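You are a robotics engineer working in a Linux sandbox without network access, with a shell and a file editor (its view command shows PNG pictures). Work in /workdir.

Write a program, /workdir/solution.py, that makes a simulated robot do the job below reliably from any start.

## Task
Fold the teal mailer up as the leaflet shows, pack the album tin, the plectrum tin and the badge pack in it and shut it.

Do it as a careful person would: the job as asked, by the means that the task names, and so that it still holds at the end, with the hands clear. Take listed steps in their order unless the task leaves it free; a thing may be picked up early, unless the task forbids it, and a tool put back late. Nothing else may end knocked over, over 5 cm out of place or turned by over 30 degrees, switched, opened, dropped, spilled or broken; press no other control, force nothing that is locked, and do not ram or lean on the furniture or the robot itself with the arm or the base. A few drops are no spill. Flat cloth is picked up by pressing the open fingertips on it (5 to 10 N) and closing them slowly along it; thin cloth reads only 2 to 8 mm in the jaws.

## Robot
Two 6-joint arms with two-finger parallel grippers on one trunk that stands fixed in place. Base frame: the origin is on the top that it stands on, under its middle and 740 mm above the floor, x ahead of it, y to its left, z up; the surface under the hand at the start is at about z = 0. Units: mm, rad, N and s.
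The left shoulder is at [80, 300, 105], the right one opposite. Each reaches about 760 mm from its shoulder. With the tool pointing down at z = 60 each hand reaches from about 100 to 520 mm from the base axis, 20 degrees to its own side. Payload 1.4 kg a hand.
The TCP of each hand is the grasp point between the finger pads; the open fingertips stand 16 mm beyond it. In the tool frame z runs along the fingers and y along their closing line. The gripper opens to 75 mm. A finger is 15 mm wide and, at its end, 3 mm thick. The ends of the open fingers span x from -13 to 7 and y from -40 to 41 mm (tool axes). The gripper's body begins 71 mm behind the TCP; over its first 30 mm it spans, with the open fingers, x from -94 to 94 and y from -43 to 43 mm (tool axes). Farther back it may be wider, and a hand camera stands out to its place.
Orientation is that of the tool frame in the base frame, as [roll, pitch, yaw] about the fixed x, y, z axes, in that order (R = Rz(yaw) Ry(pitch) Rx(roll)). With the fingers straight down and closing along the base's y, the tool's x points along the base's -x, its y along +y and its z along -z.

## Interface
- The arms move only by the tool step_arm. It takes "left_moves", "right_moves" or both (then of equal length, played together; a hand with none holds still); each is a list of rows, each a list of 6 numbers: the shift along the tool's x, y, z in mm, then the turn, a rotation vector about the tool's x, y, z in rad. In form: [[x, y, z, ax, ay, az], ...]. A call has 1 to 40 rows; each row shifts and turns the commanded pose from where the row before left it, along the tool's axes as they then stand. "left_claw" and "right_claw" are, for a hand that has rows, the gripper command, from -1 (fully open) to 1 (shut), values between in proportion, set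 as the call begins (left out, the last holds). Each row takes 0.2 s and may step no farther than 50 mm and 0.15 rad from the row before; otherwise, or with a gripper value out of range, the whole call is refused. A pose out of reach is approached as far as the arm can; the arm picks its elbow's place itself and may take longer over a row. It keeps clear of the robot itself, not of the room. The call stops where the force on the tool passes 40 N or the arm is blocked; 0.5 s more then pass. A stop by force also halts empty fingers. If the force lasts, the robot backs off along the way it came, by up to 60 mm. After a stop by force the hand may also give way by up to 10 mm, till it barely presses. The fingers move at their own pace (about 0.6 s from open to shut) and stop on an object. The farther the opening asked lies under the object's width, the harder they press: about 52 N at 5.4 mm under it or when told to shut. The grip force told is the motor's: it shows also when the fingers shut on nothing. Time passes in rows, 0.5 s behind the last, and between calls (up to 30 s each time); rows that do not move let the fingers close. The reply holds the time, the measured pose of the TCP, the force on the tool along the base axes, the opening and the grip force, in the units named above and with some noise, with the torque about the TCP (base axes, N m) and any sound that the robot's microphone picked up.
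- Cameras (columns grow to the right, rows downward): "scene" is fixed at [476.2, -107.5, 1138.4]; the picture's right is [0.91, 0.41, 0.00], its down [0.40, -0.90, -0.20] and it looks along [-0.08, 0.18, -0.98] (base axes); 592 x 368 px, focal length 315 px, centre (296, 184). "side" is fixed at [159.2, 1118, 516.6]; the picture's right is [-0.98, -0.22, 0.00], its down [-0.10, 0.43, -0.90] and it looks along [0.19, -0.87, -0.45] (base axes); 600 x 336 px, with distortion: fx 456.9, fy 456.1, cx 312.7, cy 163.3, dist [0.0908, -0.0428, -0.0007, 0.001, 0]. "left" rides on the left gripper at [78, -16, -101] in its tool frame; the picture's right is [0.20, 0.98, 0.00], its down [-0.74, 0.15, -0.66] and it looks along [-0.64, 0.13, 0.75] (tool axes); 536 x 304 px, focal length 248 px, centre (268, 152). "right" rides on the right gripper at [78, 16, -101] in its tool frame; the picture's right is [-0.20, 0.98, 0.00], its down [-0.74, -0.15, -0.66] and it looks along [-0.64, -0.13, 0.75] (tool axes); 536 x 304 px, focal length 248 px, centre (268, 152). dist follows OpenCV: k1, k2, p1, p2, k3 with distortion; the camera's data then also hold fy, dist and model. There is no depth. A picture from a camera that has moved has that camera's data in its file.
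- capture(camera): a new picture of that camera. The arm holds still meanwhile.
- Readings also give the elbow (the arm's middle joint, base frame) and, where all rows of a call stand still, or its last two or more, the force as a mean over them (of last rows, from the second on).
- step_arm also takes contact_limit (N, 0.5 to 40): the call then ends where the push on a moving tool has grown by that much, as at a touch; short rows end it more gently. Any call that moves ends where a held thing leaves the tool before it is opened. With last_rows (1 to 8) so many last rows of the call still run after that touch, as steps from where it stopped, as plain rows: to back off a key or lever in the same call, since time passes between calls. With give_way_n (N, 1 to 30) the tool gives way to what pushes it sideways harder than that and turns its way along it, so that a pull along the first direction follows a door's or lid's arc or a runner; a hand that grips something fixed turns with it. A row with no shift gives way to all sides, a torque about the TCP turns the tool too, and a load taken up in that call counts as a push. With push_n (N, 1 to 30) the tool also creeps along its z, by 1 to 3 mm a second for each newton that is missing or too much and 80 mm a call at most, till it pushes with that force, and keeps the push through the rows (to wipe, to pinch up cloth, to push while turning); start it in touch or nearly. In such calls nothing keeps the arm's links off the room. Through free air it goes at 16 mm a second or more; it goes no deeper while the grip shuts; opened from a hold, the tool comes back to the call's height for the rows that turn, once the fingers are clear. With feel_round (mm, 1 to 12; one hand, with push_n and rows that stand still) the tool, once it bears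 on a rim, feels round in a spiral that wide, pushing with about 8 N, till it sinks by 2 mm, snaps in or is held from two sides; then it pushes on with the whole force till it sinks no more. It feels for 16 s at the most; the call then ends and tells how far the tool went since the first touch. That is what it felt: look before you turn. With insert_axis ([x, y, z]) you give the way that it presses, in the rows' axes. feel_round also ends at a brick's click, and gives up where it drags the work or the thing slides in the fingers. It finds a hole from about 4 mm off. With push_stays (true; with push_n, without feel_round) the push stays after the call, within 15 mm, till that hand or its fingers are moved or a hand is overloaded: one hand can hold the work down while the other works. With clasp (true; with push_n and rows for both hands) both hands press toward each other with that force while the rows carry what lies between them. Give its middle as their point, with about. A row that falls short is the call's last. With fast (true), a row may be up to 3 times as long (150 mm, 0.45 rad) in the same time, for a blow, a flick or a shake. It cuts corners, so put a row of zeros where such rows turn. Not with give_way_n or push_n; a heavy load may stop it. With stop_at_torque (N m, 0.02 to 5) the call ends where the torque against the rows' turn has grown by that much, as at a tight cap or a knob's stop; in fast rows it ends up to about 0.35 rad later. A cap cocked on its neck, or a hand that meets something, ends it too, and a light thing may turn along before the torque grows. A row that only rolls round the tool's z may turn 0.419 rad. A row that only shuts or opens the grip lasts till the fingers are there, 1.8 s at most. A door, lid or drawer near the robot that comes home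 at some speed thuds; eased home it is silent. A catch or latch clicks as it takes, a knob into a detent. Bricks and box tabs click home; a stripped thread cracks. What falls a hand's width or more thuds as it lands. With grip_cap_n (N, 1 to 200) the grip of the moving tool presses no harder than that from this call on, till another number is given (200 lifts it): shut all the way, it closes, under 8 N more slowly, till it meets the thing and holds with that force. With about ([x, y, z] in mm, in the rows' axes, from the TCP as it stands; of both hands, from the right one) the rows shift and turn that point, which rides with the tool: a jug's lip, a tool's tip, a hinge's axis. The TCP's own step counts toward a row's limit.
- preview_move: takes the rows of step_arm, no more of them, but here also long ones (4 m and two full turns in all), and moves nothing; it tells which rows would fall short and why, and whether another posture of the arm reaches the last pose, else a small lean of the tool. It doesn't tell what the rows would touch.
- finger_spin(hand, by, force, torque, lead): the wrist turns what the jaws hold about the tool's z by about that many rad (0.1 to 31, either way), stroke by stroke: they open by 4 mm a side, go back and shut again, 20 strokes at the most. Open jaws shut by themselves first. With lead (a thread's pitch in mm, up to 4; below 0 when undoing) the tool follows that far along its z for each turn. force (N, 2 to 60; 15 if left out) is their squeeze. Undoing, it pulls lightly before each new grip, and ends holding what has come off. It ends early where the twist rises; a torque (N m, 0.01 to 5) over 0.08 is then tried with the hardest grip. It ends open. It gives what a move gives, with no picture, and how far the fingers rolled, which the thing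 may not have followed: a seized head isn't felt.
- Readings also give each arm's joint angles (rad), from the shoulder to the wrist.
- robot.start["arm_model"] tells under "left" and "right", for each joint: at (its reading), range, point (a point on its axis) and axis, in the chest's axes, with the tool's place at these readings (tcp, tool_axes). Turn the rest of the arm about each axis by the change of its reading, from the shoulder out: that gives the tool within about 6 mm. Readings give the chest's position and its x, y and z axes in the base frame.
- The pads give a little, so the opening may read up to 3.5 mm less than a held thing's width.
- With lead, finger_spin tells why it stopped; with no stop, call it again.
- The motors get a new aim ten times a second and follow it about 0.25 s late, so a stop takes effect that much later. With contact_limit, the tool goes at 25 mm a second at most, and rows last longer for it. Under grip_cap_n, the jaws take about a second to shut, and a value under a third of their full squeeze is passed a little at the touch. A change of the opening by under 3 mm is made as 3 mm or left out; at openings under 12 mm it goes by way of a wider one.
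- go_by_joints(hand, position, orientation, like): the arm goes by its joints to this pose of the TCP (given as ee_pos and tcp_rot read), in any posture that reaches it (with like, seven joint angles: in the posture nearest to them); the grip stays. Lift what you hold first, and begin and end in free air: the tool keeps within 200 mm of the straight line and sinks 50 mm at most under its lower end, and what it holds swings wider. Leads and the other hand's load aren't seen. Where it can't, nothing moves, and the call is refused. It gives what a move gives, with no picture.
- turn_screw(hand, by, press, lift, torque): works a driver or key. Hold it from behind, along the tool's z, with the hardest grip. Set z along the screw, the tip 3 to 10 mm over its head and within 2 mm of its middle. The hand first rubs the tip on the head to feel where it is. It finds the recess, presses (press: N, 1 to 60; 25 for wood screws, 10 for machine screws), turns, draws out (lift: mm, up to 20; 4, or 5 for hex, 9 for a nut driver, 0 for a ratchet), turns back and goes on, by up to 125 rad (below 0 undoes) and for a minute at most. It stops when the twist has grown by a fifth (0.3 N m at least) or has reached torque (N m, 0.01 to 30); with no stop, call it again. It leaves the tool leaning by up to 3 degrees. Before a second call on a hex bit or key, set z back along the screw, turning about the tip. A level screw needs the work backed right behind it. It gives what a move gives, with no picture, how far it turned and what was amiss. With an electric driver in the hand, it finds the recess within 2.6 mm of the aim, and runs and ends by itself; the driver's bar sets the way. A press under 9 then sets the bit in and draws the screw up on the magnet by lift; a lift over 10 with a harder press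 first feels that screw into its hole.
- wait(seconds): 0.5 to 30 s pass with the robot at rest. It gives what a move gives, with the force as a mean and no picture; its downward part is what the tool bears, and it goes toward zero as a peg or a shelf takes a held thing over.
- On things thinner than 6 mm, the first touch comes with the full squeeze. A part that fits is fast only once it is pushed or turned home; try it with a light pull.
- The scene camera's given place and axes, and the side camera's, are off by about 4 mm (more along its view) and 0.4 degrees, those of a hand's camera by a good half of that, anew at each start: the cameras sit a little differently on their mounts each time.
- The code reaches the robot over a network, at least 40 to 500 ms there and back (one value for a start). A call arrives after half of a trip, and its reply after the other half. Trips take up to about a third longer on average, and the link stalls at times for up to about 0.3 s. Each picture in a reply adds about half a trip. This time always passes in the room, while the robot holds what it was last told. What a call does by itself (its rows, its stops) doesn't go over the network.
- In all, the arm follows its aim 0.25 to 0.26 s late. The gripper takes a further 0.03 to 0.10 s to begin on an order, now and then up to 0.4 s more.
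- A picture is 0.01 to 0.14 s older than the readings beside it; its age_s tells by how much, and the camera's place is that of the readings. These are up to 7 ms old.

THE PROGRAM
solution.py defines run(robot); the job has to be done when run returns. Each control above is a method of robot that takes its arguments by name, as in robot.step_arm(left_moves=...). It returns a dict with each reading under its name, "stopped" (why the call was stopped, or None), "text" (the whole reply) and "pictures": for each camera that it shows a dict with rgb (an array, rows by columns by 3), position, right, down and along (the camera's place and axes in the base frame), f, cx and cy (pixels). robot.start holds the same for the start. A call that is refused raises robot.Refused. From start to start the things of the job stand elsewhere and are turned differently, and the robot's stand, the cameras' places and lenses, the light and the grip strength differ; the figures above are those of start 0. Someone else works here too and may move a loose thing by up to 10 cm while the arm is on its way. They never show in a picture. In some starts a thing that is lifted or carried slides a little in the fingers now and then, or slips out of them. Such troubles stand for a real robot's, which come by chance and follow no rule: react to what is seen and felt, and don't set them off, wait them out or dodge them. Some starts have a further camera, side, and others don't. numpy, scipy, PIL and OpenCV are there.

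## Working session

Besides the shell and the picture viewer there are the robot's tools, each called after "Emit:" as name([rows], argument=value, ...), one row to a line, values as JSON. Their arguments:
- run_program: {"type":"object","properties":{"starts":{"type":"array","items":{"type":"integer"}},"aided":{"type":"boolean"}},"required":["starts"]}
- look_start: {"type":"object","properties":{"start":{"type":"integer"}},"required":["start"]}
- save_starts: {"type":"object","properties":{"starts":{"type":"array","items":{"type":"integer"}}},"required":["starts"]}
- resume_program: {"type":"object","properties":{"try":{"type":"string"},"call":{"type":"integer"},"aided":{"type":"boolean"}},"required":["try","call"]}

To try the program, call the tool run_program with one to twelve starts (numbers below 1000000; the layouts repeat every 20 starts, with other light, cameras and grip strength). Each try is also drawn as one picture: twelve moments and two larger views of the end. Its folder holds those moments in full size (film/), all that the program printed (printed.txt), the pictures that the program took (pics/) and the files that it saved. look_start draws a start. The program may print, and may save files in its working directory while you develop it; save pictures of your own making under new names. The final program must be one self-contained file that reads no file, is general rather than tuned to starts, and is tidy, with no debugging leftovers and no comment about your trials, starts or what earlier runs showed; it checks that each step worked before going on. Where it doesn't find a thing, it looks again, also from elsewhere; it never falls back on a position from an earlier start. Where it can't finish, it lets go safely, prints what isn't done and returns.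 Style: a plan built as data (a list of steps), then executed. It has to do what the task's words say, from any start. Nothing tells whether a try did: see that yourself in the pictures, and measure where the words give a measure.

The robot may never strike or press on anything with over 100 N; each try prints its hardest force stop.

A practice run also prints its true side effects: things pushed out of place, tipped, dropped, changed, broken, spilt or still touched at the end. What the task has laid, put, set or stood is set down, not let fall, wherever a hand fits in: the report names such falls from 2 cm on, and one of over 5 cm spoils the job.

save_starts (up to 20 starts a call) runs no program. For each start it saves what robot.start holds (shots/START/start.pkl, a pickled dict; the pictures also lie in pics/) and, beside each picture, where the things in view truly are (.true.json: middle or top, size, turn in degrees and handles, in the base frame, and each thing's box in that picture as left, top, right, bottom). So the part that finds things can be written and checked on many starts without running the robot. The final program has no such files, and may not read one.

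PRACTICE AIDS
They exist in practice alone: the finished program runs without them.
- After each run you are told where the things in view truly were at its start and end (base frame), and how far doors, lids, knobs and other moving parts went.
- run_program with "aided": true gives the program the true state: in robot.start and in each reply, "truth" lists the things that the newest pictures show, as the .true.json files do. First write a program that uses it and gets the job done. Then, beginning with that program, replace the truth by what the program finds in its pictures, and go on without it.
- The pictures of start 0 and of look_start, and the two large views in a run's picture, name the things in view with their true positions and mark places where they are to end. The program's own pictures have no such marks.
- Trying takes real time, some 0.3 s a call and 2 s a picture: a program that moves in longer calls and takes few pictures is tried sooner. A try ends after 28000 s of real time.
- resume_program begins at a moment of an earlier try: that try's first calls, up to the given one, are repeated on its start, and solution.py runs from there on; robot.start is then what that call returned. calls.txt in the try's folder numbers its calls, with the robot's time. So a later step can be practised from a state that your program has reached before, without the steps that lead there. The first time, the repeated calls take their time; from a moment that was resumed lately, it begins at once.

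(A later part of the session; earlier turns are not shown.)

```bash
cd /workdir; cat src/e_motion.py src/g_plan.py
```

```text
# ---------------------------------------------------------------- moving and looking

# The tool is to have these axes and its point (tool frame) is to be at place, pushing with push.
Aim = namedtuple('Aim', 'place axes point push', defaults=(TIP, np.zeros(3)))
# A thing in the hand: its centre and axes in the tool frame, and balls that stand for it.
Held = namedtuple('Held', 'name centre axes balls')
CLEARANCE = 18
NEAR_ENOUGH = 45               # by so much the hand's far end may miss an aim
SHORT_TABLE = 586              # no more table than this is counted on before its far edge is seen


def fixtures(far):
    """The trunk, the wall at the table's far edge, the furniture behind the robot, and the corner of the leaflet."""
    trunk = Slab([(52 * cs(a)[0], 52 * cs(a)[1]) for a in range(0, 360, 45)], 2400)
    room = [rect(far + 4, 900, -900, 900), [(-70, -900), (-85, -250), (-150, 900), (-600, 0)]]
    solids = [(slab, np.eye(3), np.zeros(3)) for slab in [trunk] + [Slab(outline, 2400) for outline in room]]
    for x, y in ((475, 185), (min(far - 200, 475), 355)):
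        solids.append((Slab([(x, 0), (900, 0), (900, 285), (x + 140, 285)], 600), rx(90), (y + 300) * Y))
    return solids


def upright(camera, forward=0, sideways=0):
    """Fingers down with the camera toward that bearing, then pointed forward, away from the camera, and sideways."""
    return rz(camera + 180) @ ry(180) @ rx(-sideways) @ ry(-forward)


def leaning(toward, tilt, camera):
    """Fingers down with the camera toward that bearing, then pointed by tilt toward a level direction."""
    return turned(np.cross(unit(toward), Z) * np.radians(tilt)) @ upright(camera)


def inward(hand, down, back, roll):
    """Fingers pointing at the mailer from the hand's side, and down and back by these angles.
    At roll 0 the camera is toward the mailer's front, at roll 90 it is below."""
    side = SIDE[hand]
    z = vec(-side * cs(down)[0] * cs(back)[0], cs(down)[0] * cs(back)[1], -cs(down)[1])
    x = vec(-side * cs(back)[1], -cs(back)[0], 0) * cs(roll)[0] + unit(z * z[2] - Z) * cs(roll)[1]
    return np.column_stack([x, np.cross(z, x), z])


class Hand:
    """One arm: what it was last told, and what it holds."""

    def __init__(self, name, start):
        self.name = name
        self.arm = Arm(start['arm_model'][name], vec(*start['chest position']))
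        self.drift = np.zeros(6)          # the way each joint last went, -1 to 1
        self.opening, self.item, self.pinch = start[name + '_gripper_width'], None, None
        self.clicks = 0
        self.take_over(start)
        self.adrift = False               # whether the robot's command may differ from the one reckoned here
        self.lens = Camera(name, start['pictures'][name])
        (p, R), (place, axes) = self.command, self.lens.told
        self.mount = (place - p) @ R, R.T @ axes
        self.trail = []                   # postures since it was last in free air

    def read_joints(self, readings):
        return np.array(readings[self.name + '_joint angles'])[JOINTS]

    def take_over(self, readings):
        """The robot has made the measured pose its command."""
        self.q, self.load = self.read_joints(readings), np.zeros(6)
        self.command = (np.array(readings[self.name + '_ee_pos'], float),
                        Rotation.from_euler('xyz', readings[self.name + '_tcp_rot']).as_matrix())

    def row(self, q, load, lead):
        """The next row for step_arm. The command goes beyond q by the load's due and, with lead, by the friction's."""
        self.drift = np.clip(self.drift + (q + load - self.q - self.load) / .004, -1, 1)
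        self.q, self.load = q, load
        self.trail.append(q)
        beyond = q + load + lead * (FRICTION + BACKLASH) * self.drift
        (p0, R0), (p, R) = self.command, self.arm.pose(np.clip(beyond, *(self.arm.range + (.02, -.02)).T))
        shift, turn = (p - p0) @ R0, rotvec(R0.T @ R)
        share = 1 / max(1, np.linalg.norm(shift) / 49, np.linalg.norm(turn) / .148)
        self.command = p0 + R0 @ shift * share, R0 @ turned(turn * share)
        self.sent.append((q, load, self.command))
        return (np.r_[shift, turn] * share).tolist()

    def rows(self, track, lead):
        self.sent = [(self.q, self.load, self.command)]
        return [self.row(q, load, lead) for q, load in track]

    def wind_back(self, row, text):
        """The call ended with this row; the reply's text tells by how much this hand fell short in it."""
        short = re.search(self.name + r' hand out of reach.*?short by ([\d.]+) mm and ([\d.]+) rad', text)
        (q0, load0, (p0, R0)), (q, load, (p, R)) = self.sent[row - 1:row + 1]
        turn, missing = rotvec(R0.T @ R), vec(*short.groups()) if short else np.zeros(2)
        done = np.maximum(1 - missing / (apart(p, p0) + .1, np.linalg.norm(turn) + .001), 0)
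        self.q, self.load = q0 + (q - q0) * done.mean(), load0 + (load - load0) * done.mean()
        self.command = p0 + (p - p0) * done[0], R0 @ turned(turn * done[1])

    def balls(self, opening=None):
        """Balls for the hand, on the way to a coming opening too, and for what it carries."""
        opening = self.opening if opening is None else opening
        balls = [hand_balls(self.name, width) for width in np.unique(np.linspace(self.opening, opening, 3))]
        return np.vstack(balls + ([self.item.balls] if self.item else []))


class Rig:
    """The robot with all that is known about its work."""

    def __init__(self, robot):
        self.robot, self.readings = robot, robot.start
        self.hands = {name: Hand(name, robot.start) for name in HANDS}
        self.belief = Belief({name: hand.arm for name, hand in self.hands.items()})
        self.items, self.packed = {}, []
        self.far, self.fixtures = None, fixtures(SHORT_TABLE)
        self.dice = np.random.default_rng(0)
        self.bound(self.stand(View('scene', robot.start['pictures']['scene']), {}))

    # ---- what is known

    def bound(self, view):
        """Notes the table's far edge, if the view shows it."""
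        self.far = far_edge(view)
        self.fixtures = fixtures(self.far or SHORT_TABLE)

    def angle(self, crease):
        return self.belief.mean[self.belief.index(crease)]

    def frame(self):
        return self.belief.mean[:3] * (1, 1, 0), rz(self.belief.mean[5])

    def at(self, place, axes, point=TIP, push=(0, 0, 0)):
        """An aim given in the mailer's frame."""
        origin, R = self.frame()
        return Aim(origin + R @ vec(*place), R @ axes, vec(*point), R @ vec(*push))

    def tip(self, hand, point=TIP):
        """Where a point of the tool is in the room."""
        p, R = self.belief.arm(hand).pose(self.hands[hand].read_joints(self.readings))
        return p + R @ point

    def local(self, place):
        origin, R = self.frame()
        return (place - origin) @ R

    def width(self, hand):
        return self.readings[hand + '_gripper_width']

    def balls(self, hand, q=None):
        q = self.hands[hand].read_joints(self.readings) if q is None else q
        return self.belief.arm(hand).balls(q, self.hands[hand].balls())

    def room(self, hand, opening=None, without=None, table=True):
        """A function that tells for a posture how far the arm is from everything.
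        The other arm counts twice: where it truly is, and where the robot, which keeps clear of it, takes it to be."""
        arm, own, other = self.belief.arm(hand), self.hands[hand].balls(opening), self.hands[OTHER[hand]]
        items = [item.slab() for name, item in self.items.items() if name != without]
        solids = Solids([slab for slab in self.belief.mailer().slabs if table or slab[1][2, 2] < .99] + items + self.fixtures)
        (true, other_radii), (told, _) = self.balls(other.name), other.arm.balls(other.q + other.load, other.balls())

        def clearance(q):
            centres, radii = arm.balls(q, own)
            count, upper = len(own), slice(len(own), len(own) + 4)
            between = (cdist(centres, true) - radii[:, None] - other_radii).min() - 5
            if between < 70:
                between = min(between, (cdist(self.hands[hand].arm.balls(q, own)[0], told) - radii[:, None] - other_radii).min() - 12)
            return min((solids.distance(centres) - radii).min(), (centres[:, 2] - radii).min() if table else np.inf, between,
                       (cdist(centres[:count], centres[upper]) - radii[:count, None] - radii[upper]).min() - 5,
                       (apart(centres[:count], arm.base + 45 * Z) - radii[:count] - 60).min())
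        return clearance

    # ---- moving

    def play(self, tracks, opening=None, cap=None, rest=0, lead=True):
        """Sends each hand's postures, given as (joint angles, allowance for the load).
        It goes on, a few times, after a row that falls short or card that slides in the fingers."""
        count = max(map(len, tracks.values())) + rest
        tracks = {self.hands[hand]: (track + [track[-1]] * count)[:count] for hand, track in tracks.items()}
        options = {} if cap is None else {'grip_cap_n': cap}
        if opening is not None:
            for hand in tracks:
                options[hand.name + '_claw'], hand.opening = float(1 - 2 * min(opening, OPEN) / OPEN), opening
        first, patience = 0, 3
        while first < count:
            moves = {hand.name + '_moves': hand.rows(track[first:first + 40], lead) for hand, track in tracks.items()}
            self.readings = self.robot.step_arm(**moves, **options)
            text, stopped = self.readings['text'], self.readings['stopped']
            for hand in tracks:
                hand.clicks += sum(line.count('click') for line in text.splitlines() if line.startswith('heard'))
            if not stopped and 'out of reach' not in text:
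                first += 40
                continue
            row, patience = re.search(r'row (\d+)', text), patience - 1
            for hand in tracks:
                hand.adrift = True
                if row and not stopped:
                    hand.wind_back(int(row[1]), text)
                else:
                    hand.take_over(self.readings)
            if stopped and 'held thing' in stopped and any(hand.item for hand in tracks):
                raise Slip(stopped)
            if stopped and 'held thing' not in stopped:
                raise Bump(stopped)
            if not row or not patience or 'other arm' in text:
                raise Trouble(stopped or 'the arm fell short')
            first = min(first + int(row[1]), count - 1)

    def settle(self, hand):
        """In free air, tells the robot outright the pose that the rows were meant to add up to."""
        own = self.hands[hand]
        if own.adrift or np.abs(own.read_joints(self.readings) - own.q).max() > .04:
            with contextlib.suppress(self.robot.Refused):
                self.readings = self.robot.go_by_joints(
                    hand=hand, position=own.command[0].tolist(), like=list(self.readings[hand + '_joint angles']),
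                    orientation=Rotation.from_matrix(own.command[1]).as_euler('xyz').tolist())
                own.adrift = False

    def track(self, hand, aims, step):
        """Postures along straight lines through the aims."""
        arm, q, load, track = self.belief.arm(hand), self.hands[hand].q, self.hands[hand].load, []
        for aim in aims:
            (p0, R0), load0 = arm.pose(q), load
            q1, miss = arm.solve(aim.place, aim.axes, q, point=aim.point)
            if miss > NEAR_ENOUGH:
                raise Trouble(f'the {hand} hand cannot reach {aim.place.round()}')
            load = aim.push @ arm.jacobian(q1, aim.place)[:3] / 1000 / STIFFNESS
            (a, A), (b, B), (p1, R1) = arm.pose(q + load0), arm.pose(q1 + load), arm.pose(q1)
            count = int(max(apart(a, b) / step, np.linalg.norm(rotvec(A.T @ B)) / .12)) + 1
            turn = rotvec(R0.T @ R1)
            for share in np.arange(1, count + 1) / count:
                q = arm.solve(p0 + (p1 - p0) * share, R0 @ turned(turn * share), q)[0]
                track.append((q, load0 + (load - load0) * share))
        return track

    def move(self, hand, aims, step=15, **options):
        self.play({hand: self.track(hand, aims, step)}, **options)

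    def move_both(self, aims, step=15, **options):
        self.play({hand: self.track(hand, aims[hand], step) for hand in HANDS}, **options)

    def grip(self, hand, opening, cap=200, rows=3):
        self.play({hand: [(self.hands[hand].q, self.hands[hand].load)] * rows}, opening, cap)

    def posture(self, hand, aim):
        arm = self.belief.arm(hand)
        return min(arm.solve(aim.place, aim.axes, self.hands[hand].q, 15, aim.point), arm.posture(aim.place, aim.axes, aim.point),
                   key=lambda found: round(found[1]))

    def route(self, hand, goal, opening):
        """Postures that lead to the goal through free air: two random trees are grown till they meet,
        and the way through them is drawn taut."""
        clearance, arm, start = self.room(hand, opening), self.hands[hand].arm, self.hands[hand].q
        ends = [(q, clearance(q)) for q in (start, goal)]

        def span(a, b):
            return np.linalg.norm((a - b) * LEVERS)

        def free(a, b, least=CLEARANCE):
            shares = self.dice.permutation(np.linspace(0, 1, int(span(a, b) / 12) + 2)[1:])
            return all(clearance(q) > min(least, *(room - 3 + .12 * span(q, end) for end, room in ends))
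                       for q in a + shares[:, None] * (b - a))
        trees, path = ([[start]], [[goal]]), [start, goal] if free(start, goal) else None
        for count in range(2500):
            if path:
                break
            mine, theirs = trees[count % 2], trees[1 - count % 2]
            branch = mine[self.dice.integers(len(mine))]
            q = branch[-1] + self.dice.normal(size=6) * self.dice.uniform(10, 70) / LEVERS
            if arm.margin(q) > .08 and abs(q[4] - np.pi / 2) < 1.3 and free(branch[-1], q):
                mine.append(branch + [q])
                nearest = min(theirs, key=lambda other: span(other[-1], q))
                if free(q, nearest[-1]):
                    path = (mine[-1] + nearest[::-1])[::1 if count % 2 == 0 else -1]
        if not path:
            raise Trouble(f'the {hand} hand finds no free way')
        short = [start]
        while len(path) > 1:
            path = path[next(i for i in range(len(path) - 1, 0, -1) if i == 1 or free(path[0], path[i])):]
            short.append(path[0])
        for _, i, share in itertools.product(range(3), range(1, len(short) - 1), (.5, .25)):
            q = short[i] + share * ((short[i - 1] + short[i + 1]) / 2 - short[i])
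            if free(short[i - 1], q, 1.5 * CLEARANCE) and free(q, short[i + 1], 1.5 * CLEARANCE):
                short[i] = q
        return short

    def journey(self, hand, goal, opening=None):
        """Goes to a posture through free air."""
        other = self.hands[OTHER[hand]]
        if self.room(hand, opening)(goal) < 4 and not (other.pinch or other.item or other.load.any()):
            self.go_home(other.name)
        if self.room(hand, opening)(goal) < -4:
            raise Trouble(f'there is no room for the {hand} hand')
        arm, path, track = self.hands[hand].arm, self.route(hand, goal, opening), []
        for a, b in zip(path, path[1:]):
            poses = [arm.pose(q) for q in np.linspace(a, b, 7)]
            pace = max(max(apart(p, p1) / 34, np.linalg.norm(rotvec(R.T @ R1)) / .13)
                       for (p, R), (p1, R1) in zip(poses, poses[1:]))
            track += [(q, np.zeros(6)) for q in np.linspace(a, b, int(6 * pace) + 2)[1:]]
            track += track[-1:]
        clearance = self.room(hand, opening)
        if opening not in (None, self.hands[hand].opening) and clearance(path[0]) < 8:
            clear = next((i for i, (q, _) in enumerate(track) if clearance(q) > 12), len(track) - 1)
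            self.play({hand: track[:clear + 1]})
            track = track[clear:]
        self.play({hand: track}, opening)
        self.settle(hand)
        self.hands[hand].trail = [goal]

    def travel(self, hand, aim, opening=None):
        goal, miss = self.posture(hand, aim)
        if miss > NEAR_ENOUGH:
            raise Trouble(f'the {hand} hand cannot reach {aim.place.round()}')
        self.journey(hand, goal, opening)

    def go_home(self, hand):
        home = Aim(vec(265, -443 * SIDE[hand], 150), upright(180 - 35 * SIDE[hand], 10))
        self.travel(hand, home, None if self.hands[hand].item else OPEN)

    def back_out(self, hand):
        """Goes back the way it came until it is clear."""
        trail, clearance, track = self.hands[hand].trail, self.room(hand), []
        if clearance(self.hands[hand].q) < 8 or self.hands[hand].load.any():
            nearest = min(range(len(trail)), key=lambda i: apart(trail[i], self.hands[hand].q) - i * 1e-4, default=-1)
            for q in trail[:nearest + 1][::-1]:
                track.append((q, np.zeros(6)))
                if clearance(q) > 12:
                    break
        if track:
            self.play({hand: track})

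    # ---- looking

    def stand(self, camera, postures):
        """Tells a camera how the arms stand."""
        centres, radii = zip(*(self.balls(hand, postures.get(hand)) for hand in HANDS))
        camera.balls = np.vstack(centres), np.concatenate(radii)
        if camera.name in HANDS:
            hand = self.hands[camera.name]
            q = postures.get(camera.name, hand.read_joints(self.readings))
            camera.joints = q, q - BACKLASH * hand.drift
        self.belief.aim(camera, self.belief.mean)
        return camera

    def picture(self, name):
        return self.stand(View(name, self.robot.capture(camera=name)['pictures'][name]), {})

    def vantage(self, hand, target, wanted, clear=25):
        """Goes to where the hand's camera will tell most about the wanted entries of the belief, if it can."""
        own, arm, clearance, choices = self.hands[hand], self.belief.arm(hand), self.room(hand), []
        balls, homeward = own.balls(), np.degrees(np.arctan2(*(arm.base - target)[1::-1]))
        for _ in range(400):
            R = upright(homeward + self.dice.uniform(-100, 100), self.dice.uniform(-20, 55), self.dice.uniform(-30, 30))
            sight = R @ own.mount[1] @ unit([self.dice.uniform(-.5, .5), self.dice.uniform(-.45, -.1), 1])
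            place = target - sight * self.dice.uniform(170, 360) - R @ own.mount[0]
            if (place[2] + balls[:, :3] @ R[2] - balls[:, 3]).min() < clear or apart(place, arm.base) > 640:
                continue
            q, miss = arm.posture(place, R)
            if miss < 1 and arm.margin(q) > .2 and abs(q[4] - np.pi / 2) < 1.2 and clearance(q) > clear:
                camera, (p, R) = copy.copy(own.lens), own.arm.pose(q)
                camera.told = p + R @ own.mount[0], R @ own.mount[1]
                gain = self.belief.gain(self.stand(camera, {hand: q}), wanted)
                choices.append((gain - np.linalg.norm((q - own.q) * LEVERS) / 1000, q))
                if len(choices) == 20:
                    break
        if choices:
            self.journey(hand, max(choices, key=lambda choice: choice[0])[1])
        return bool(choices)

    def glance(self, hand, watch=None):
        """Looks from where the hand is and from above. Seeks the mailer anew if it is not where it was."""
        views = [self.picture(hand), self.picture('scene')]
        if self.belief.absorb(views, watch):
            return True
        before = self.belief.mean.copy(), self.belief.cov.copy()
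        self.belief.search(views[1], 130, 42)
        if self.belief.absorb(views, watch):
            return True
        self.belief.mean, self.belief.cov = before
        return False

    def inspect(self, hand, watch=None, slip=3, also=None):
        """Finds the mailer and the angles of the watched creases, within the range given for each.
        An angle that is not as expected has to be seen twice. The creases in also, and those that don't fit
        the pictures, are watched as well, but not insisted on."""
        belief, needed, fitted = self.belief, set(watch or ()), False
        watch, guesses = (watch or {}) | (also or {}), {crease: [self.angle(crease)] for crease in CREASES}
        belief.loosen(slip)
        for count in range(6):
            belief.expect({crease: guesses[crease][-1] for crease in watch}, 10)
            panels = [belief.mailer().slabs[list(PANELS).index(name)] for name in watch or ['floor']]
            target = np.mean([R @ panel.corners.mean(0) + t for panel, R, t in panels], 0)
            if not count or self.vantage(hand, target, [0, 1, 5] + [belief.index(crease) for crease in watch]):
                fitted = self.glance(hand, watch)
                for crease in filter(belief.sure_of, list(watch) if fitted else ()):
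                    if np.abs(np.subtract(guesses[crease], self.angle(crease))).min() < 9:
                        del watch[crease]
                    guesses[crease].append(self.angle(crease))
                for crease in belief.misfits() if count < 3 else ():
                    watch.setdefault(crease, (max(self.angle(crease) - 90, -50), min(self.angle(crease) + 40, 120)))
            if fitted and not (watch if count < 3 else needed & set(watch)):
                return belief.expect({crease: guesses[crease][-1] for crease in watch}, 6)
        raise Trouble('the cameras do not make out the ' + ' and the '.join(needed & set(watch) or ['mailer']))

    def approach(self, hand, opening, *where):
        """Travels to a pose in the mailer's frame and makes sure that the mailer is still there."""
        for _ in range(3):
            aim = self.at(*where)
            self.travel(hand, aim, opening)
            self.inspect(hand, slip=1)
            if apart(self.tip(hand, aim.point), self.at(*where).place) < 12:
                return
        raise Trouble('the mailer does not stay put')


# ---------------------------------------------------------------- the plan

PLAN = [
    ('find the mailer', find_mailer),
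    ('line the cameras up', calibrate, 3),
    ('find the far edge of the table', survey),
    ('lay the things aside', clear_table),
    ('slide the mailer into place', slide),
    ('line the cameras up there', calibrate, 4),
    ('lift the edge of the tuck flap', lift_tuck),
    ('fold up the front wall', fold_front),
    ('fold up the back wall', fold_back),
    ('turn the box', turn_box),
    ('fold in the left back ear', fold_ear, 'left', 'back ear'),
    ('fold in the left front ear', fold_ear, 'left', 'front ear'),
    ('fold in the right back ear', fold_ear, 'right', 'back ear'),
    ('fold in the right front ear', fold_ear, 'right', 'front ear'),
    ('roll the right wall', fold_side, 'right'),
    ('roll the left wall', fold_side, 'left'),
    ('pack the album tin', pack, 'album tin'),
    ('pack the plectrum tin', pack, 'plectrum tin'),
    ('pack the badge pack', pack, 'badge pack'),
    ('fold the left wing', fold_left_wing),
    ('fold the right wing', fold_right_wing),
    ('tuck the flap in', tuck_in),
    ('shut the lid', shut_lid),
    ('take the hands away', clear_hands),
]
TRIES = 3


def recover(rig):
    """Frees the hands after a mishap. The left one keeps the lid, which it could not take hold of again."""
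    for hand, own in rig.hands.items():
        if own.item and not holds(rig, own.item.name):
            own.item = None
        if own.pinch != 'wing':
            if own.pinch:
                let_go(rig, hand)
            rig.back_out(hand)
        if own.item:
            put_in_row(rig)
    for hand, own in rig.hands.items():
        with contextlib.suppress(Trouble):
            if not own.pinch:
                rig.go_home(hand)


def perform(rig, what, action, *arguments):
    """Tries a step a few times; a thing that slips out of the fingers is taken up again more often than that."""
    spent = 0
    while spent < TRIES:
        try:
            if spent:
                recover(rig)
            action(rig, *arguments)
            return True
        except Trouble as trouble:
            print(f'Trying to {what}: {trouble}.')
            spent += .25 if isinstance(trouble, Slip) else 1
    return False


def run(robot):
    rig = Rig(robot)
    for index, step in enumerate(PLAN):
        if not perform(rig, *step):
            perform(rig, 'let go', recover)
            perform(rig, *PLAN[-1])
            print('Not done:', '; '.join(what for what, *_ in PLAN[index:-1]))
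            return
    print('The mailer is folded, packed and shut.')
```

```bash
cd /workdir; cat src/c_view.py src/d_belief.py
```

```text
# ---------------------------------------------------------------- pictures

TEAL = .13


class Camera:
    """Where a camera is believed to be, and the balls of the robot that may be in its way."""

    def __init__(self, name, picture):
        self.name, self.f = name, picture['f']
        self.centre, self.size = vec(picture['cx'], picture['cy']) - .5, np.array(picture['rgb'].shape[1::-1])
        self.told = (np.array(picture['position'], float),
                     squared_up(np.array([picture['right'], picture['down'], picture['along']]).T))
        self.place, self.axes = self.told
        self.joints = self.balls = None

    def project(self, points):
        local = (points - self.place) @ self.axes
        depth = np.maximum(local[..., 2], 1)
        return self.centre + self.f * local[..., :2] / depth[..., None], local[..., 2]

    def rays(self, pixels):
        pixels = (np.asarray(pixels, float) - self.centre) / self.f
        return np.concatenate([pixels, np.ones_like(pixels[..., :1])], -1) @ self.axes.T

    def on_plane(self, pixels, height):
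        rays = self.rays(pixels)
        return self.place + rays * (height - self.place[2]) / np.minimum(rays[..., 2:], -1e-3)

    def hidden(self, points):
        """Whether the robot may stand between the camera and each point."""
        centres, radii = self.balls
        ways, centres = points - self.place, centres - self.place
        far, spread = np.linalg.norm(ways, axis=1, keepdims=True), np.linalg.norm(centres, axis=1)
        radii = radii + 2.5 + .008 * spread
        centres, radii, spread = (a[spread > radii + 12] for a in (centres, radii, spread))
        along = ways / far @ centres.T
        return ((along > np.sqrt(spread ** 2 - radii ** 2)) & (along < far)).any(1)

    def outline(self, points):
        """The picture of a convex solid, cut off just before the camera."""
        depth = self.project(points)[1] - 15
        front, behind = np.nonzero(depth > 0)[0], np.nonzero(depth <= 0)[0]
        cuts = [points[a] + (points[b] - points[a]) * depth[a] / (depth[a] - depth[b]) for a in front for b in behind]
        if len(front):
            return cv2.convexHull(self.project(np.array([*points[front], *cuts]))[0].astype(np.float32))[:, 0]

    def silhouette(self, solids, border=0):
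        mask = np.zeros(self.size[::-1] + 2 * border, np.uint8)
        for hull in map(self.outline, solids):
            if hull is not None:
                cv2.fillConvexPoly(mask, ((hull + border) * 8).round().astype(np.int32), 1, shift=3)
        return mask


class View(Camera):
    """A picture, with how teal each pixel is."""

    def __init__(self, name, picture):
        super().__init__(name, picture)
        self.rgb = np.ascontiguousarray(picture['rgb'])
        if picture.get('dist') is not None:
            (cx, cy), f = self.centre, self.f
            lens = np.array([[f, 0, cx], [0, picture.get('fy', f), cy], [0, 0, 1]])
            plain = np.array([[f, 0, cx], [0, f, cy], [0, 0, 1]])
            self.rgb = cv2.undistort(self.rgb, lens, np.array(picture['dist']), None, plain)
        red, green, blue = cv2.split(cv2.GaussianBlur(self.rgb.astype(np.float32), (0, 0), .6))
        self.excess = green - red - np.maximum(blue - 1.15 * green, 0) * 1.5
        self.teal = self.excess / (green + red + 12)
        self.covered = None

    def evidence(self, mask):
        """+1 in the mask, 0 where the robot may hide what is sought, -1 elsewhere."""
        if self.covered is None:
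            columns, rows = (np.arange(2.5, n, 6) for n in self.size)
            points = self.place + 2000 * self.rays(np.stack(np.meshgrid(columns, rows), -1).reshape(-1, 2))
            coarse = self.hidden(points).reshape(len(rows), -1).astype(np.uint8)
            self.covered = cv2.resize(cv2.dilate(coarse, np.ones((2, 2))), tuple(self.size)) > 0
        return np.where(mask, 1, np.where(self.covered, 0, -1)).astype(np.float32)

    def card(self, mailer, border=0):
        return self.silhouette([slab.corners @ R.T + t for slab, R, t in mailer.slabs], border)

    def best_shift(self, mailer, reach):
        """The shift in pixels that lays the mailer's silhouette best on the teal, and its score."""
        card = self.card(mailer, reach).astype(np.float32)
        template = 2 * card - cv2.dilate(card, np.ones((9, 9)))
        _, best, _, where = cv2.minMaxLoc(cv2.matchTemplate(template, self.evidence(self.teal > TEAL), cv2.TM_CCORR))
        return reach - vec(*where), best

    def sample(self, image, pixels):
        pixels = pixels.astype(np.float32)
        return cv2.remap(image, pixels[..., 0], pixels[..., 1], cv2.INTER_LINEAR, borderMode=cv2.BORDER_REPLICATE)


def far_edge(view):
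    """How far ahead the table ends: where the colour changes all across it. None if the view does not show that."""
    xs = np.arange(500, 820, 4)
    grid = np.array([[(x, y, 0) for y in range(-440, 181, 10)] for x in xs])
    pixels, depth = view.project(grid)
    shown = (depth > 40) & (pixels > 1).all(2) & (pixels < view.size - 2).all(2)
    shown &= ~view.hidden(grid.reshape(-1, 3)).reshape(shown.shape)
    colours = view.sample(view.rgb, pixels).astype(float)
    change = apart(colours[6:], colours[:-6]) / (apart(colours[:-6], 0) + 20)
    scores = [np.percentile(row[both], 25) if both.sum() > 18 else 0 for row, both in zip(change, shown[6:] & shown[:-6])]
    return np.mean(xs[3:-3][scores > .8 * np.max(scores)]) if np.max(scores) > .14 else None


class Edges:
    """The points where a camera should see teal end: against the room, or at the brown cut of the card."""

    def __init__(self, camera, mailer, crease=None):
        self.camera, self.mailer = camera, mailer
        rows = []
        for index, (panel, R, t) in enumerate(mailer.slabs):
            if crease is None or crease in panel.hangs_on:
                face, count = R[:, 2] * np.sign((camera.place - t) @ R[:, 2]), len(panel.points)
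                rows.append(np.c_[panel.points @ R.T + t + face * CARD / 2, panel.normals @ R.T,
                                  np.tile(face, (count, 1)), panel.cut, np.full(count, index)])
        rows = np.vstack(rows)
        pixels, depth = camera.project(rows[:, :3])
        keep = (depth > 40) & (pixels > 4).all(1) & (pixels < camera.size - 5).all(1)
        keep[keep] = ~camera.hidden(rows[keep, :3])
        rows, pixels, depth = rows[keep], pixels[keep], depth[keep]
        points, outward, face = rows[:, :3], rows[:, 3:6], rows[:, 6:9]
        along = camera.project(points + np.cross(outward, face))[0] - pixels
        along /= np.linalg.norm(along, axis=1, keepdims=True) + 1e-9
        across = along[:, ::-1] * (1, -1)
        inward = ((camera.project(points - 25 * outward)[0] - pixels) * across).sum(1)
        across *= -np.sign(inward)[:, None]
        strip = np.maximum(((camera.project(points - CARD * face)[0] - pixels) * across).sum(1), 0)
        solids = Solids(mailer.slabs)

        def card_at(step):
            return solids.first_hit(camera.place, camera.rays(pixels + np.reshape(step, (-1, 1)) * across))
        seen = (card_at(-.3) > depth - 2.3) & (np.abs(card_at(-2.5) - depth) < 30) & (np.abs(inward) > 3)
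        bare = np.isinf(card_at(strip + 1.5)) & np.isinf(card_at(strip + 4))
        keep = seen & (bare | (rows[:, 9] > 0) & (strip > 1.5))
        self.points, self.panel, self.depth = points[keep], rows[keep, 10].astype(int), depth[keep]
        self.pixels, self.across, self.along = pixels[keep], across[keep], along[keep]
        self.noise = 2 * np.hypot(.6, .5 * camera.f / self.depth)

    def offsets(self, reach):
        """How many pixels farther out the nearest true edge lies at each point; inf where there is none."""
        if not len(self.pixels):
            return np.zeros(0)
        view, steps = self.camera, np.arange(-reach - 3, reach + 3.1, .5)
        line = self.pixels[:, None] + steps[:, None] * self.across[:, None]
        excess, teal = (np.mean([view.sample(image, line + k * self.along[:, None]) for k in (-1.5, 0, 1.5)], 0)
                        for image in (view.excess, view.teal))
        fall = np.zeros_like(excess)
        fall[:, 2:-2] = excess[:, :-4] - excess[:, 4:]
        before, here, after = fall[:, 5:-7], fall[:, 6:-6], fall[:, 7:-5]
        inside = np.maximum(teal[:, :-12], teal[:, 2:-10])
        outside = np.minimum(teal[:, 8:-4], teal[:, 10:-2])
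        is_edge = (here >= before) & (here > after) & (here > 4) & (inside > TEAL) & (outside < .5 * inside)
        is_edge &= here > .25 * excess[:, 2:-10]
        offsets = steps[6:-6] + .25 * (before - after) / np.minimum(before - 2 * here + after, -1e-6)
        offsets = np.where(is_edge, offsets, np.inf)
        return offsets[np.arange(len(offsets)), np.abs(offsets).argmin(1)]

    def gradients(self):
        """How the offsets shrink with the mailer's shift, turn and creases, and with the camera's shift and turn."""
        camera = self.camera
        local = np.c_[self.across, -(self.across * (self.pixels - camera.centre)).sum(1) / camera.f]
        pull = local @ camera.axes.T * (camera.f / self.depth)[:, None]
        moment = np.cross(self.points, pull)
        hinges = [(R @ panel.axis, R @ panel.crease + t) for panel, R, t in self.mailer.slabs[1:]]
        axes, points = np.array(hinges).transpose(1, 0, 2)
        creases = np.radians(moment @ axes.T - pull @ np.cross(axes, points).T) * SWUNG[self.panel]
        own = np.c_[pull, np.radians(moment - np.cross(self.mailer.place, pull)), creases]
        return own, -np.c_[pull, moment - np.cross(camera.place, pull)]


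# ---------------------------------------------------------------- the things to pack

THICK = 16
Kind = namedtuple('Kind', 'length width hue spread saturation')
KINDS = {'album tin': Kind(95, 56, 0, 14, .5), 'plectrum tin': Kind(75, 48, 44, 14, .58),
         'badge pack': Kind(70, 45, 214, 16, .36)}
TABLE = (vec(-40, -530), vec(740, 450))


class Item:
    def __init__(self, name, centre, yaw):
        self.name, self.kind, self.centre, self.yaw = name, KINDS[name], vec(*centre), yaw

    def slab(self):
        length, width = self.kind.length / 2, self.kind.width / 2
        return Slab(rect(-length, length, -width, width), THICK), rz(self.yaw), self.centre

    def corners(self):
        signs = np.array([(x, y, z) for x in (-.5, .5) for y in (-.5, .5) for z in (-.5, .5)])
        return signs * (self.kind.length, self.kind.width, THICK) @ rz(self.yaw).T + self.centre


def spot(view, name, rests_at=0, paleness=1):
    """The thing as this view shows it, lying flat at that height, or None. Glare may make it paler."""
    kind = KINDS[name]
    hue, saturation, value = cv2.split(cv2.cvtColor(cv2.blur(view.rgb, (2, 2), anchor=(0, 0)).astype(np.float32) / 255,
                                                    cv2.COLOR_RGB2HSV))
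    mask = (np.abs(wrap(hue - kind.hue)) < kind.spread) & (saturation > kind.saturation / paleness)
    mask &= value > (.1 if paleness == 1 else .4)
    lettering = 2 * int(np.clip(18 * view.f / view.place[2], 3, 7)) + 1
    mask = cv2.morphologyEx(mask.astype(np.uint8), cv2.MORPH_CLOSE, np.ones((lettering, lettering)))
    found = []
    for blob in cv2.findContours(mask, cv2.RETR_EXTERNAL, cv2.CHAIN_APPROX_SIMPLE)[0]:
        hull = cv2.convexHull(blob)[:, 0]
        flat = view.on_plane(hull + .5, rests_at + THICK * .7)[:, :2].astype(np.float32)
        middle, (along, across), yaw = cv2.minAreaRect(flat)
        if .4 < along * across / (kind.length * kind.width) < 2.2 and ((TABLE[0] < middle) & (middle < TABLE[1])).all():
            shape = cv2.fillConvexPoly(np.zeros_like(mask), hull, 1)
            if mask[shape > 0].mean() > .6:
                found += [fit_item(view, shape, name, vec(*middle, yaw + turn), rests_at) for turn in (0, 90)]
    overlap, item = max(found, key=lambda pair: pair[0], default=(0, None))
    if overlap > (.72 if paleness == 1 else .8):
        return item
    return spot(view, name, rests_at, 1.7) if paleness == 1 else None


def fit_item(view, shape, name, guess, rests_at):
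    """Lays the thing's silhouette on a coloured shape, and tells what share of the two is common."""
    evidence = view.evidence(shape > 0)
    evidence[(evidence < 0) & (cv2.dilate(shape, np.ones((3, 3))) > 0)] = -.3

    def item(pose):
        return Item(name, (*pose[:2], rests_at + THICK / 2), pose[2])

    def picture(pose):
        hull = view.outline(item(pose).corners()) - .5
        hull += (hull.mean(0) - hull) * .5 / np.abs(hull - hull.mean(0)).max(0)
        return evidence[cv2.fillConvexPoly(np.zeros_like(shape), (hull * 8).round().astype(np.int32), 1, shift=3) > 0]
    pose, score = guess, picture(guess).sum()
    for step in (6, 6, 4, 3, 2, 2, 1, 1):
        for change in np.vstack([np.eye(3), -np.eye(3)]) * step:
            trial = picture(pose + change).sum()
            if trial > score:
                pose, score = pose + change, trial
    under = picture(pose)
    unseen = (under == 0).sum() + 2 * max(cv2.contourArea(view.outline(item(pose).corners())) - len(under), 0)
    return (under > 0).sum() / (shape.sum() - under[under < 0].sum() + .3 * unseen), item(pose)


# ---------------------------------------------------------------- what is known

class Belief:
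    """The mailer's pose and creases, and how far the scene camera and the arms are off, as one Gaussian.

    An arm's errors are those of its joints' zeros, its base's place and axes, and its camera's place and axes."""
    POSE, FOLDS = np.arange(6), 6 + np.arange(len(CREASES))
    PARTS = {'scene': 22 + np.arange(6), 'left': 28 + np.arange(18), 'right': 46 + np.arange(18)}
    ARM = np.r_[np.radians([1.5] * 3 + [2] * 3), 5, 3, 2, np.radians([.5, .8, .1]), 1.6, 1.6, 1.8, np.radians([.25] * 3)]
    SPREAD = np.r_[10, 10, .5, .3, .3, 3, [1] * len(CREASES), 6, 6, 8, np.radians([.5] * 3), ARM, ARM]
    WOBBLE = {'scene': np.r_[[.5] * 3, np.radians([.03] * 3)], 'hand': np.r_[[1.] * 3, np.radians([.25] * 3)]}

    def __init__(self, arms):
        self.arms = arms
        self.mean, self.cov = np.zeros(len(self.SPREAD)), np.diag(self.SPREAD ** 2)
        self.mean[0] = 300
        self.tally = np.zeros((2, 2, len(PANELS)))     # edge points found and sought: by a hand's camera, by all
        self.fast = []                                 # creases that can't move any more

    def mailer(self, mean=None):
        mean = self.mean if mean is None else mean
        axes = turned(np.radians([mean[3], mean[4], 0])) @ rz(mean[5])
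        return Mailer(mean[:3].copy(), axes, dict(zip(CREASES, mean[self.FOLDS])))

    def arm(self, hand):
        return self.arms[hand].off_by(self.mean[self.PARTS[hand]])

    def index(self, crease):
        return self.FOLDS[CREASES.index(crease)]

    def reset(self, index, value, spread):
        self.cov[index, :] = self.cov[:, index] = 0
        self.mean[index], self.cov[index, index] = value, np.square(spread)

    def expect(self, angles, spread=5):
        for crease, angle in angles.items():
            self.reset(self.index(crease), angle, spread)

    def lay(self, place, yaw, spread):
        self.reset(self.POSE, vec(*place[:2], 0, 0, 0, yaw), vec(spread, spread, .5, .3, .3, spread / 3))

    def loosen(self, slip):
        """The mailer was handled: it may have slid that far, and its raised panels may have given a little."""
        grown = np.zeros(len(self.mean))
        grown[[0, 1, 5]] = slip, slip, slip / 3
        grown[self.FOLDS] = np.where(np.abs(self.mean[self.FOLDS]) > 3, 1 + slip / 3, .15)
        grown[[self.index(crease) for crease in self.fast]] = 0
        grown[22:] = .02 * self.SPREAD[22:]
        self.cov = self.cov + np.diag(grown ** 2)
        self.reset([2, 3, 4], 0, vec(.6, .4, .4))

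    def aim(self, camera, mean, wobble=np.zeros(6)):
        """Puts the camera where the errors have it; returns how its shift and turn follow from them."""
        (place, axes), errors = camera.told, mean[self.PARTS[camera.name]]
        chain = np.zeros((6, len(self.mean)))
        if camera.name == 'scene':
            place, axes = place + errors[:3], turned(errors[3:]) @ axes
            chain[:, self.PARTS['scene']] = np.eye(6)
        else:
            (read, true), arm = camera.joints, self.arms[camera.name].off_by(errors)
            (p0, R0), (p, R) = self.arms[camera.name].pose(read), arm.pose(true)
            place, axes = p + R @ ((place - p0) @ R0 + errors[12:15]), R @ turned(errors[15:]) @ R0.T @ axes
            base = np.eye(6)
            base[:3, 3:] = np.cross(np.eye(3), place - arm.base).T
            chain[:, self.PARTS[camera.name]] = np.hstack([arm.jacobian(true, place), base, block_diag(R, R)])
        camera.place, camera.axes = place + wobble[:3], turned(wobble[3:]) @ axes
        return chain

    def wobble(self, camera):
        return self.WOBBLE['scene' if camera.name == 'scene' else 'hand']

    def slopes(self, edges, chain):
        own, by_camera = edges.gradients()
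        slopes = by_camera @ chain
        slopes[:, :own.shape[1]] += own
        return slopes, by_camera

    def gain(self, camera, wanted):
        """How much a picture from this camera would tell about the wanted entries."""
        chain = self.aim(camera, self.mean)
        edges = Edges(camera, self.mailer())
        J = np.hstack(self.slopes(edges, chain)) / edges.noise[:, None]
        after = np.linalg.inv(block_diag(np.linalg.inv(self.cov), np.diag(self.wobble(camera) ** -2.)) + J.T @ J)
        part = np.ix_(wanted, wanted)
        return (np.linalg.slogdet(self.cov[part])[1] - np.linalg.slogdet(after[part])[1]) / 2

    def search(self, view, reach, turn):
        """Seeks the mailer's silhouette in the scene picture, that far from where it was."""
        self.aim(view, self.mean)
        mailer = self.mailer()
        for reach, turns in ((reach, np.arange(-turn, turn + 1, 6)), (40, np.arange(-6, 7, 2))):
            pixel, depth = view.project(mailer.place)
            fits = [(*view.best_shift(mailer.moved(0, t), int(reach * view.f / depth)), t) for t in turns]
            shift, _, turn = max(fits, key=lambda fit: fit[1])
            mailer = mailer.moved(view.on_plane(pixel + shift, 0) - mailer.place * (1, 1, 0), turn)
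        self.lay(mailer.place, mailer.yaw, 8)

    def sweep(self, views, mailer, crease, low, high):
        """The angle of a crease that agrees best with the views."""
        lever = PANELS[crease].length * (3 if crease in ('back', 'lid') or 'outer' in crease else 1)
        angles = np.arange(low, high + 1, min(np.degrees(4.5 / lever), 4))
        scores = -6 * np.log1p(((angles - self.mean[self.index(crease)]) / 12) ** 2)
        for view in views:
            evidence = view.evidence(view.teal > TEAL)
            area = (view.project(mailer.frames['floor'][1])[1] / view.f) ** 2 / 120
            for i, angle in enumerate(angles):
                trial = mailer.folded({crease: angle})
                offsets = Edges(view, trial, crease).offsets(4)
                scores[i] += area * np.vdot(view.card(trial), evidence) + (1.5 * np.exp(-offsets ** 2 / 12) - .5).sum()
        return angles[scores.argmax()]

    def fit(self, views, mean, wobbles, reaches):
        """Gauss-Newton rounds on the edges, each seeking them less far; returns the state and its covariance."""
        size = len(self.mean)
        prior = block_diag(np.linalg.inv(self.cov), *(np.diag(self.wobble(view) ** -2.) for view in views))
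        state, centre = np.r_[mean, wobbles.ravel()], np.r_[self.mean, np.zeros(wobbles.size)]
        cov = np.linalg.inv(prior)
        for round_, reach in enumerate(reaches):
            mailer, rows = self.mailer(state), []
            for i, view in enumerate(views):
                own = slice(size + 6 * i, size + 6 * i + 6)
                chain = self.aim(view, state, state[own])
                edges = Edges(view, mailer)
                J = np.zeros((len(edges.noise), len(state)))
                J[:, :size], J[:, own] = self.slopes(edges, chain)
                rows.append(np.c_[edges.offsets(reach if view.name != 'scene' else reach / 2 + 1), edges.noise, J])
            rows = np.vstack(rows)
            rows = rows[np.isfinite(rows[:, 0])]
            folds = rows[:, 2:][:, self.FOLDS]
            doubt = np.sqrt(((folds @ cov[np.ix_(self.FOLDS, self.FOLDS)]) * folds).sum(1))
            rows = rows[doubt < 2 * reach]
            offsets, noise, J, step = rows[:, 0], rows[:, 1], rows[:, 2:], np.zeros(len(state))
            for _ in range(4):
                weights = noise ** -2. / (1 + ((offsets - J @ step) / (.3 * reach + .3)) ** 2)
                information = prior + (J.T * weights) @ J
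                step = np.linalg.solve(information, (J.T * weights) @ offsets + prior @ (centre - state))
            state, cov = state + step, np.linalg.inv(information)
        for i, view in enumerate(views):
            self.aim(view, state, state[size + 6 * i:size + 6 * i + 6])
        return state[:size], state[size:].reshape(-1, 6), cov[:size, :size]

    def absorb(self, views, watch):
        """Takes the views in; watch gives the range of each crease that may have changed. False if they don't fit."""
        before = self.mean.copy(), self.cov.copy()
        wobbles = np.zeros((len(views), 6))
        for view, wobble in zip(views, wobbles):
            chain = self.aim(view, self.mean)
            if np.trace((chain @ self.cov @ chain.T)[3:, 3:]) > np.radians(1.2) ** 2:
                shift, _ = view.best_shift(self.mailer(), 40)
                wobble[3:] = view.axes @ vec(shift[1], -shift[0], 0) / view.f
        mean = self.mean
        if watch:
            self.expect({crease: self.mean[self.index(crease)] for crease in watch}, 60)
            mean, wobbles, _ = self.fit(views, mean, wobbles, (10, 6, 4))
            mean[self.FOLDS] = np.where(np.isin(CREASES, list(watch)), self.mean[self.FOLDS], mean[self.FOLDS])
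            for crease in sorted(watch, key=CREASES.index):
                mean[self.index(crease)] = self.sweep(views, self.mailer(mean), crease, *watch[crease])
                self.expect({crease: mean[self.index(crease)]}, 4)
        self.mean, _, self.cov = self.fit(views, mean, wobbles, (6, 4, 3, 2) if watch else (14, 10, 6, 4, 3, 2))
        seen = [Edges(view, self.mailer()) for view in views]
        found = [np.abs(edges.offsets(3)) < 2.2 for edges in seen]
        counts = np.array([[np.bincount(edges.panel, weights, len(PANELS)) for weights in (hits, np.ones(len(hits)))]
                           for edges, hits in zip(seen, found)])
        self.tally = np.array([counts[[view.name in HANDS for view in views]].sum(0), counts.sum(0)])
        if any(hits.sum() < .55 * len(hits) - 8 for hits in found):
            self.mean, self.cov = before
            return False
        return True

    def sure_of(self, crease):
        (near, _), (found, sought) = self.tally @ SWUNG[:, CREASES.index(crease)]
        return (near >= 8 or found >= 45) and found >= .6 * sought and self.cov[self.index(crease), self.index(crease)] < 2.5 ** 2

    def misfits(self):
        """Creases whose panels are not where the last pictures were expected to show them."""
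        found, sought = self.tally[0] @ SWUNG
        return [crease for crease, hits, count in zip(CREASES, found, sought)
                if hits < .4 * count - 5 and crease not in self.fast]
```

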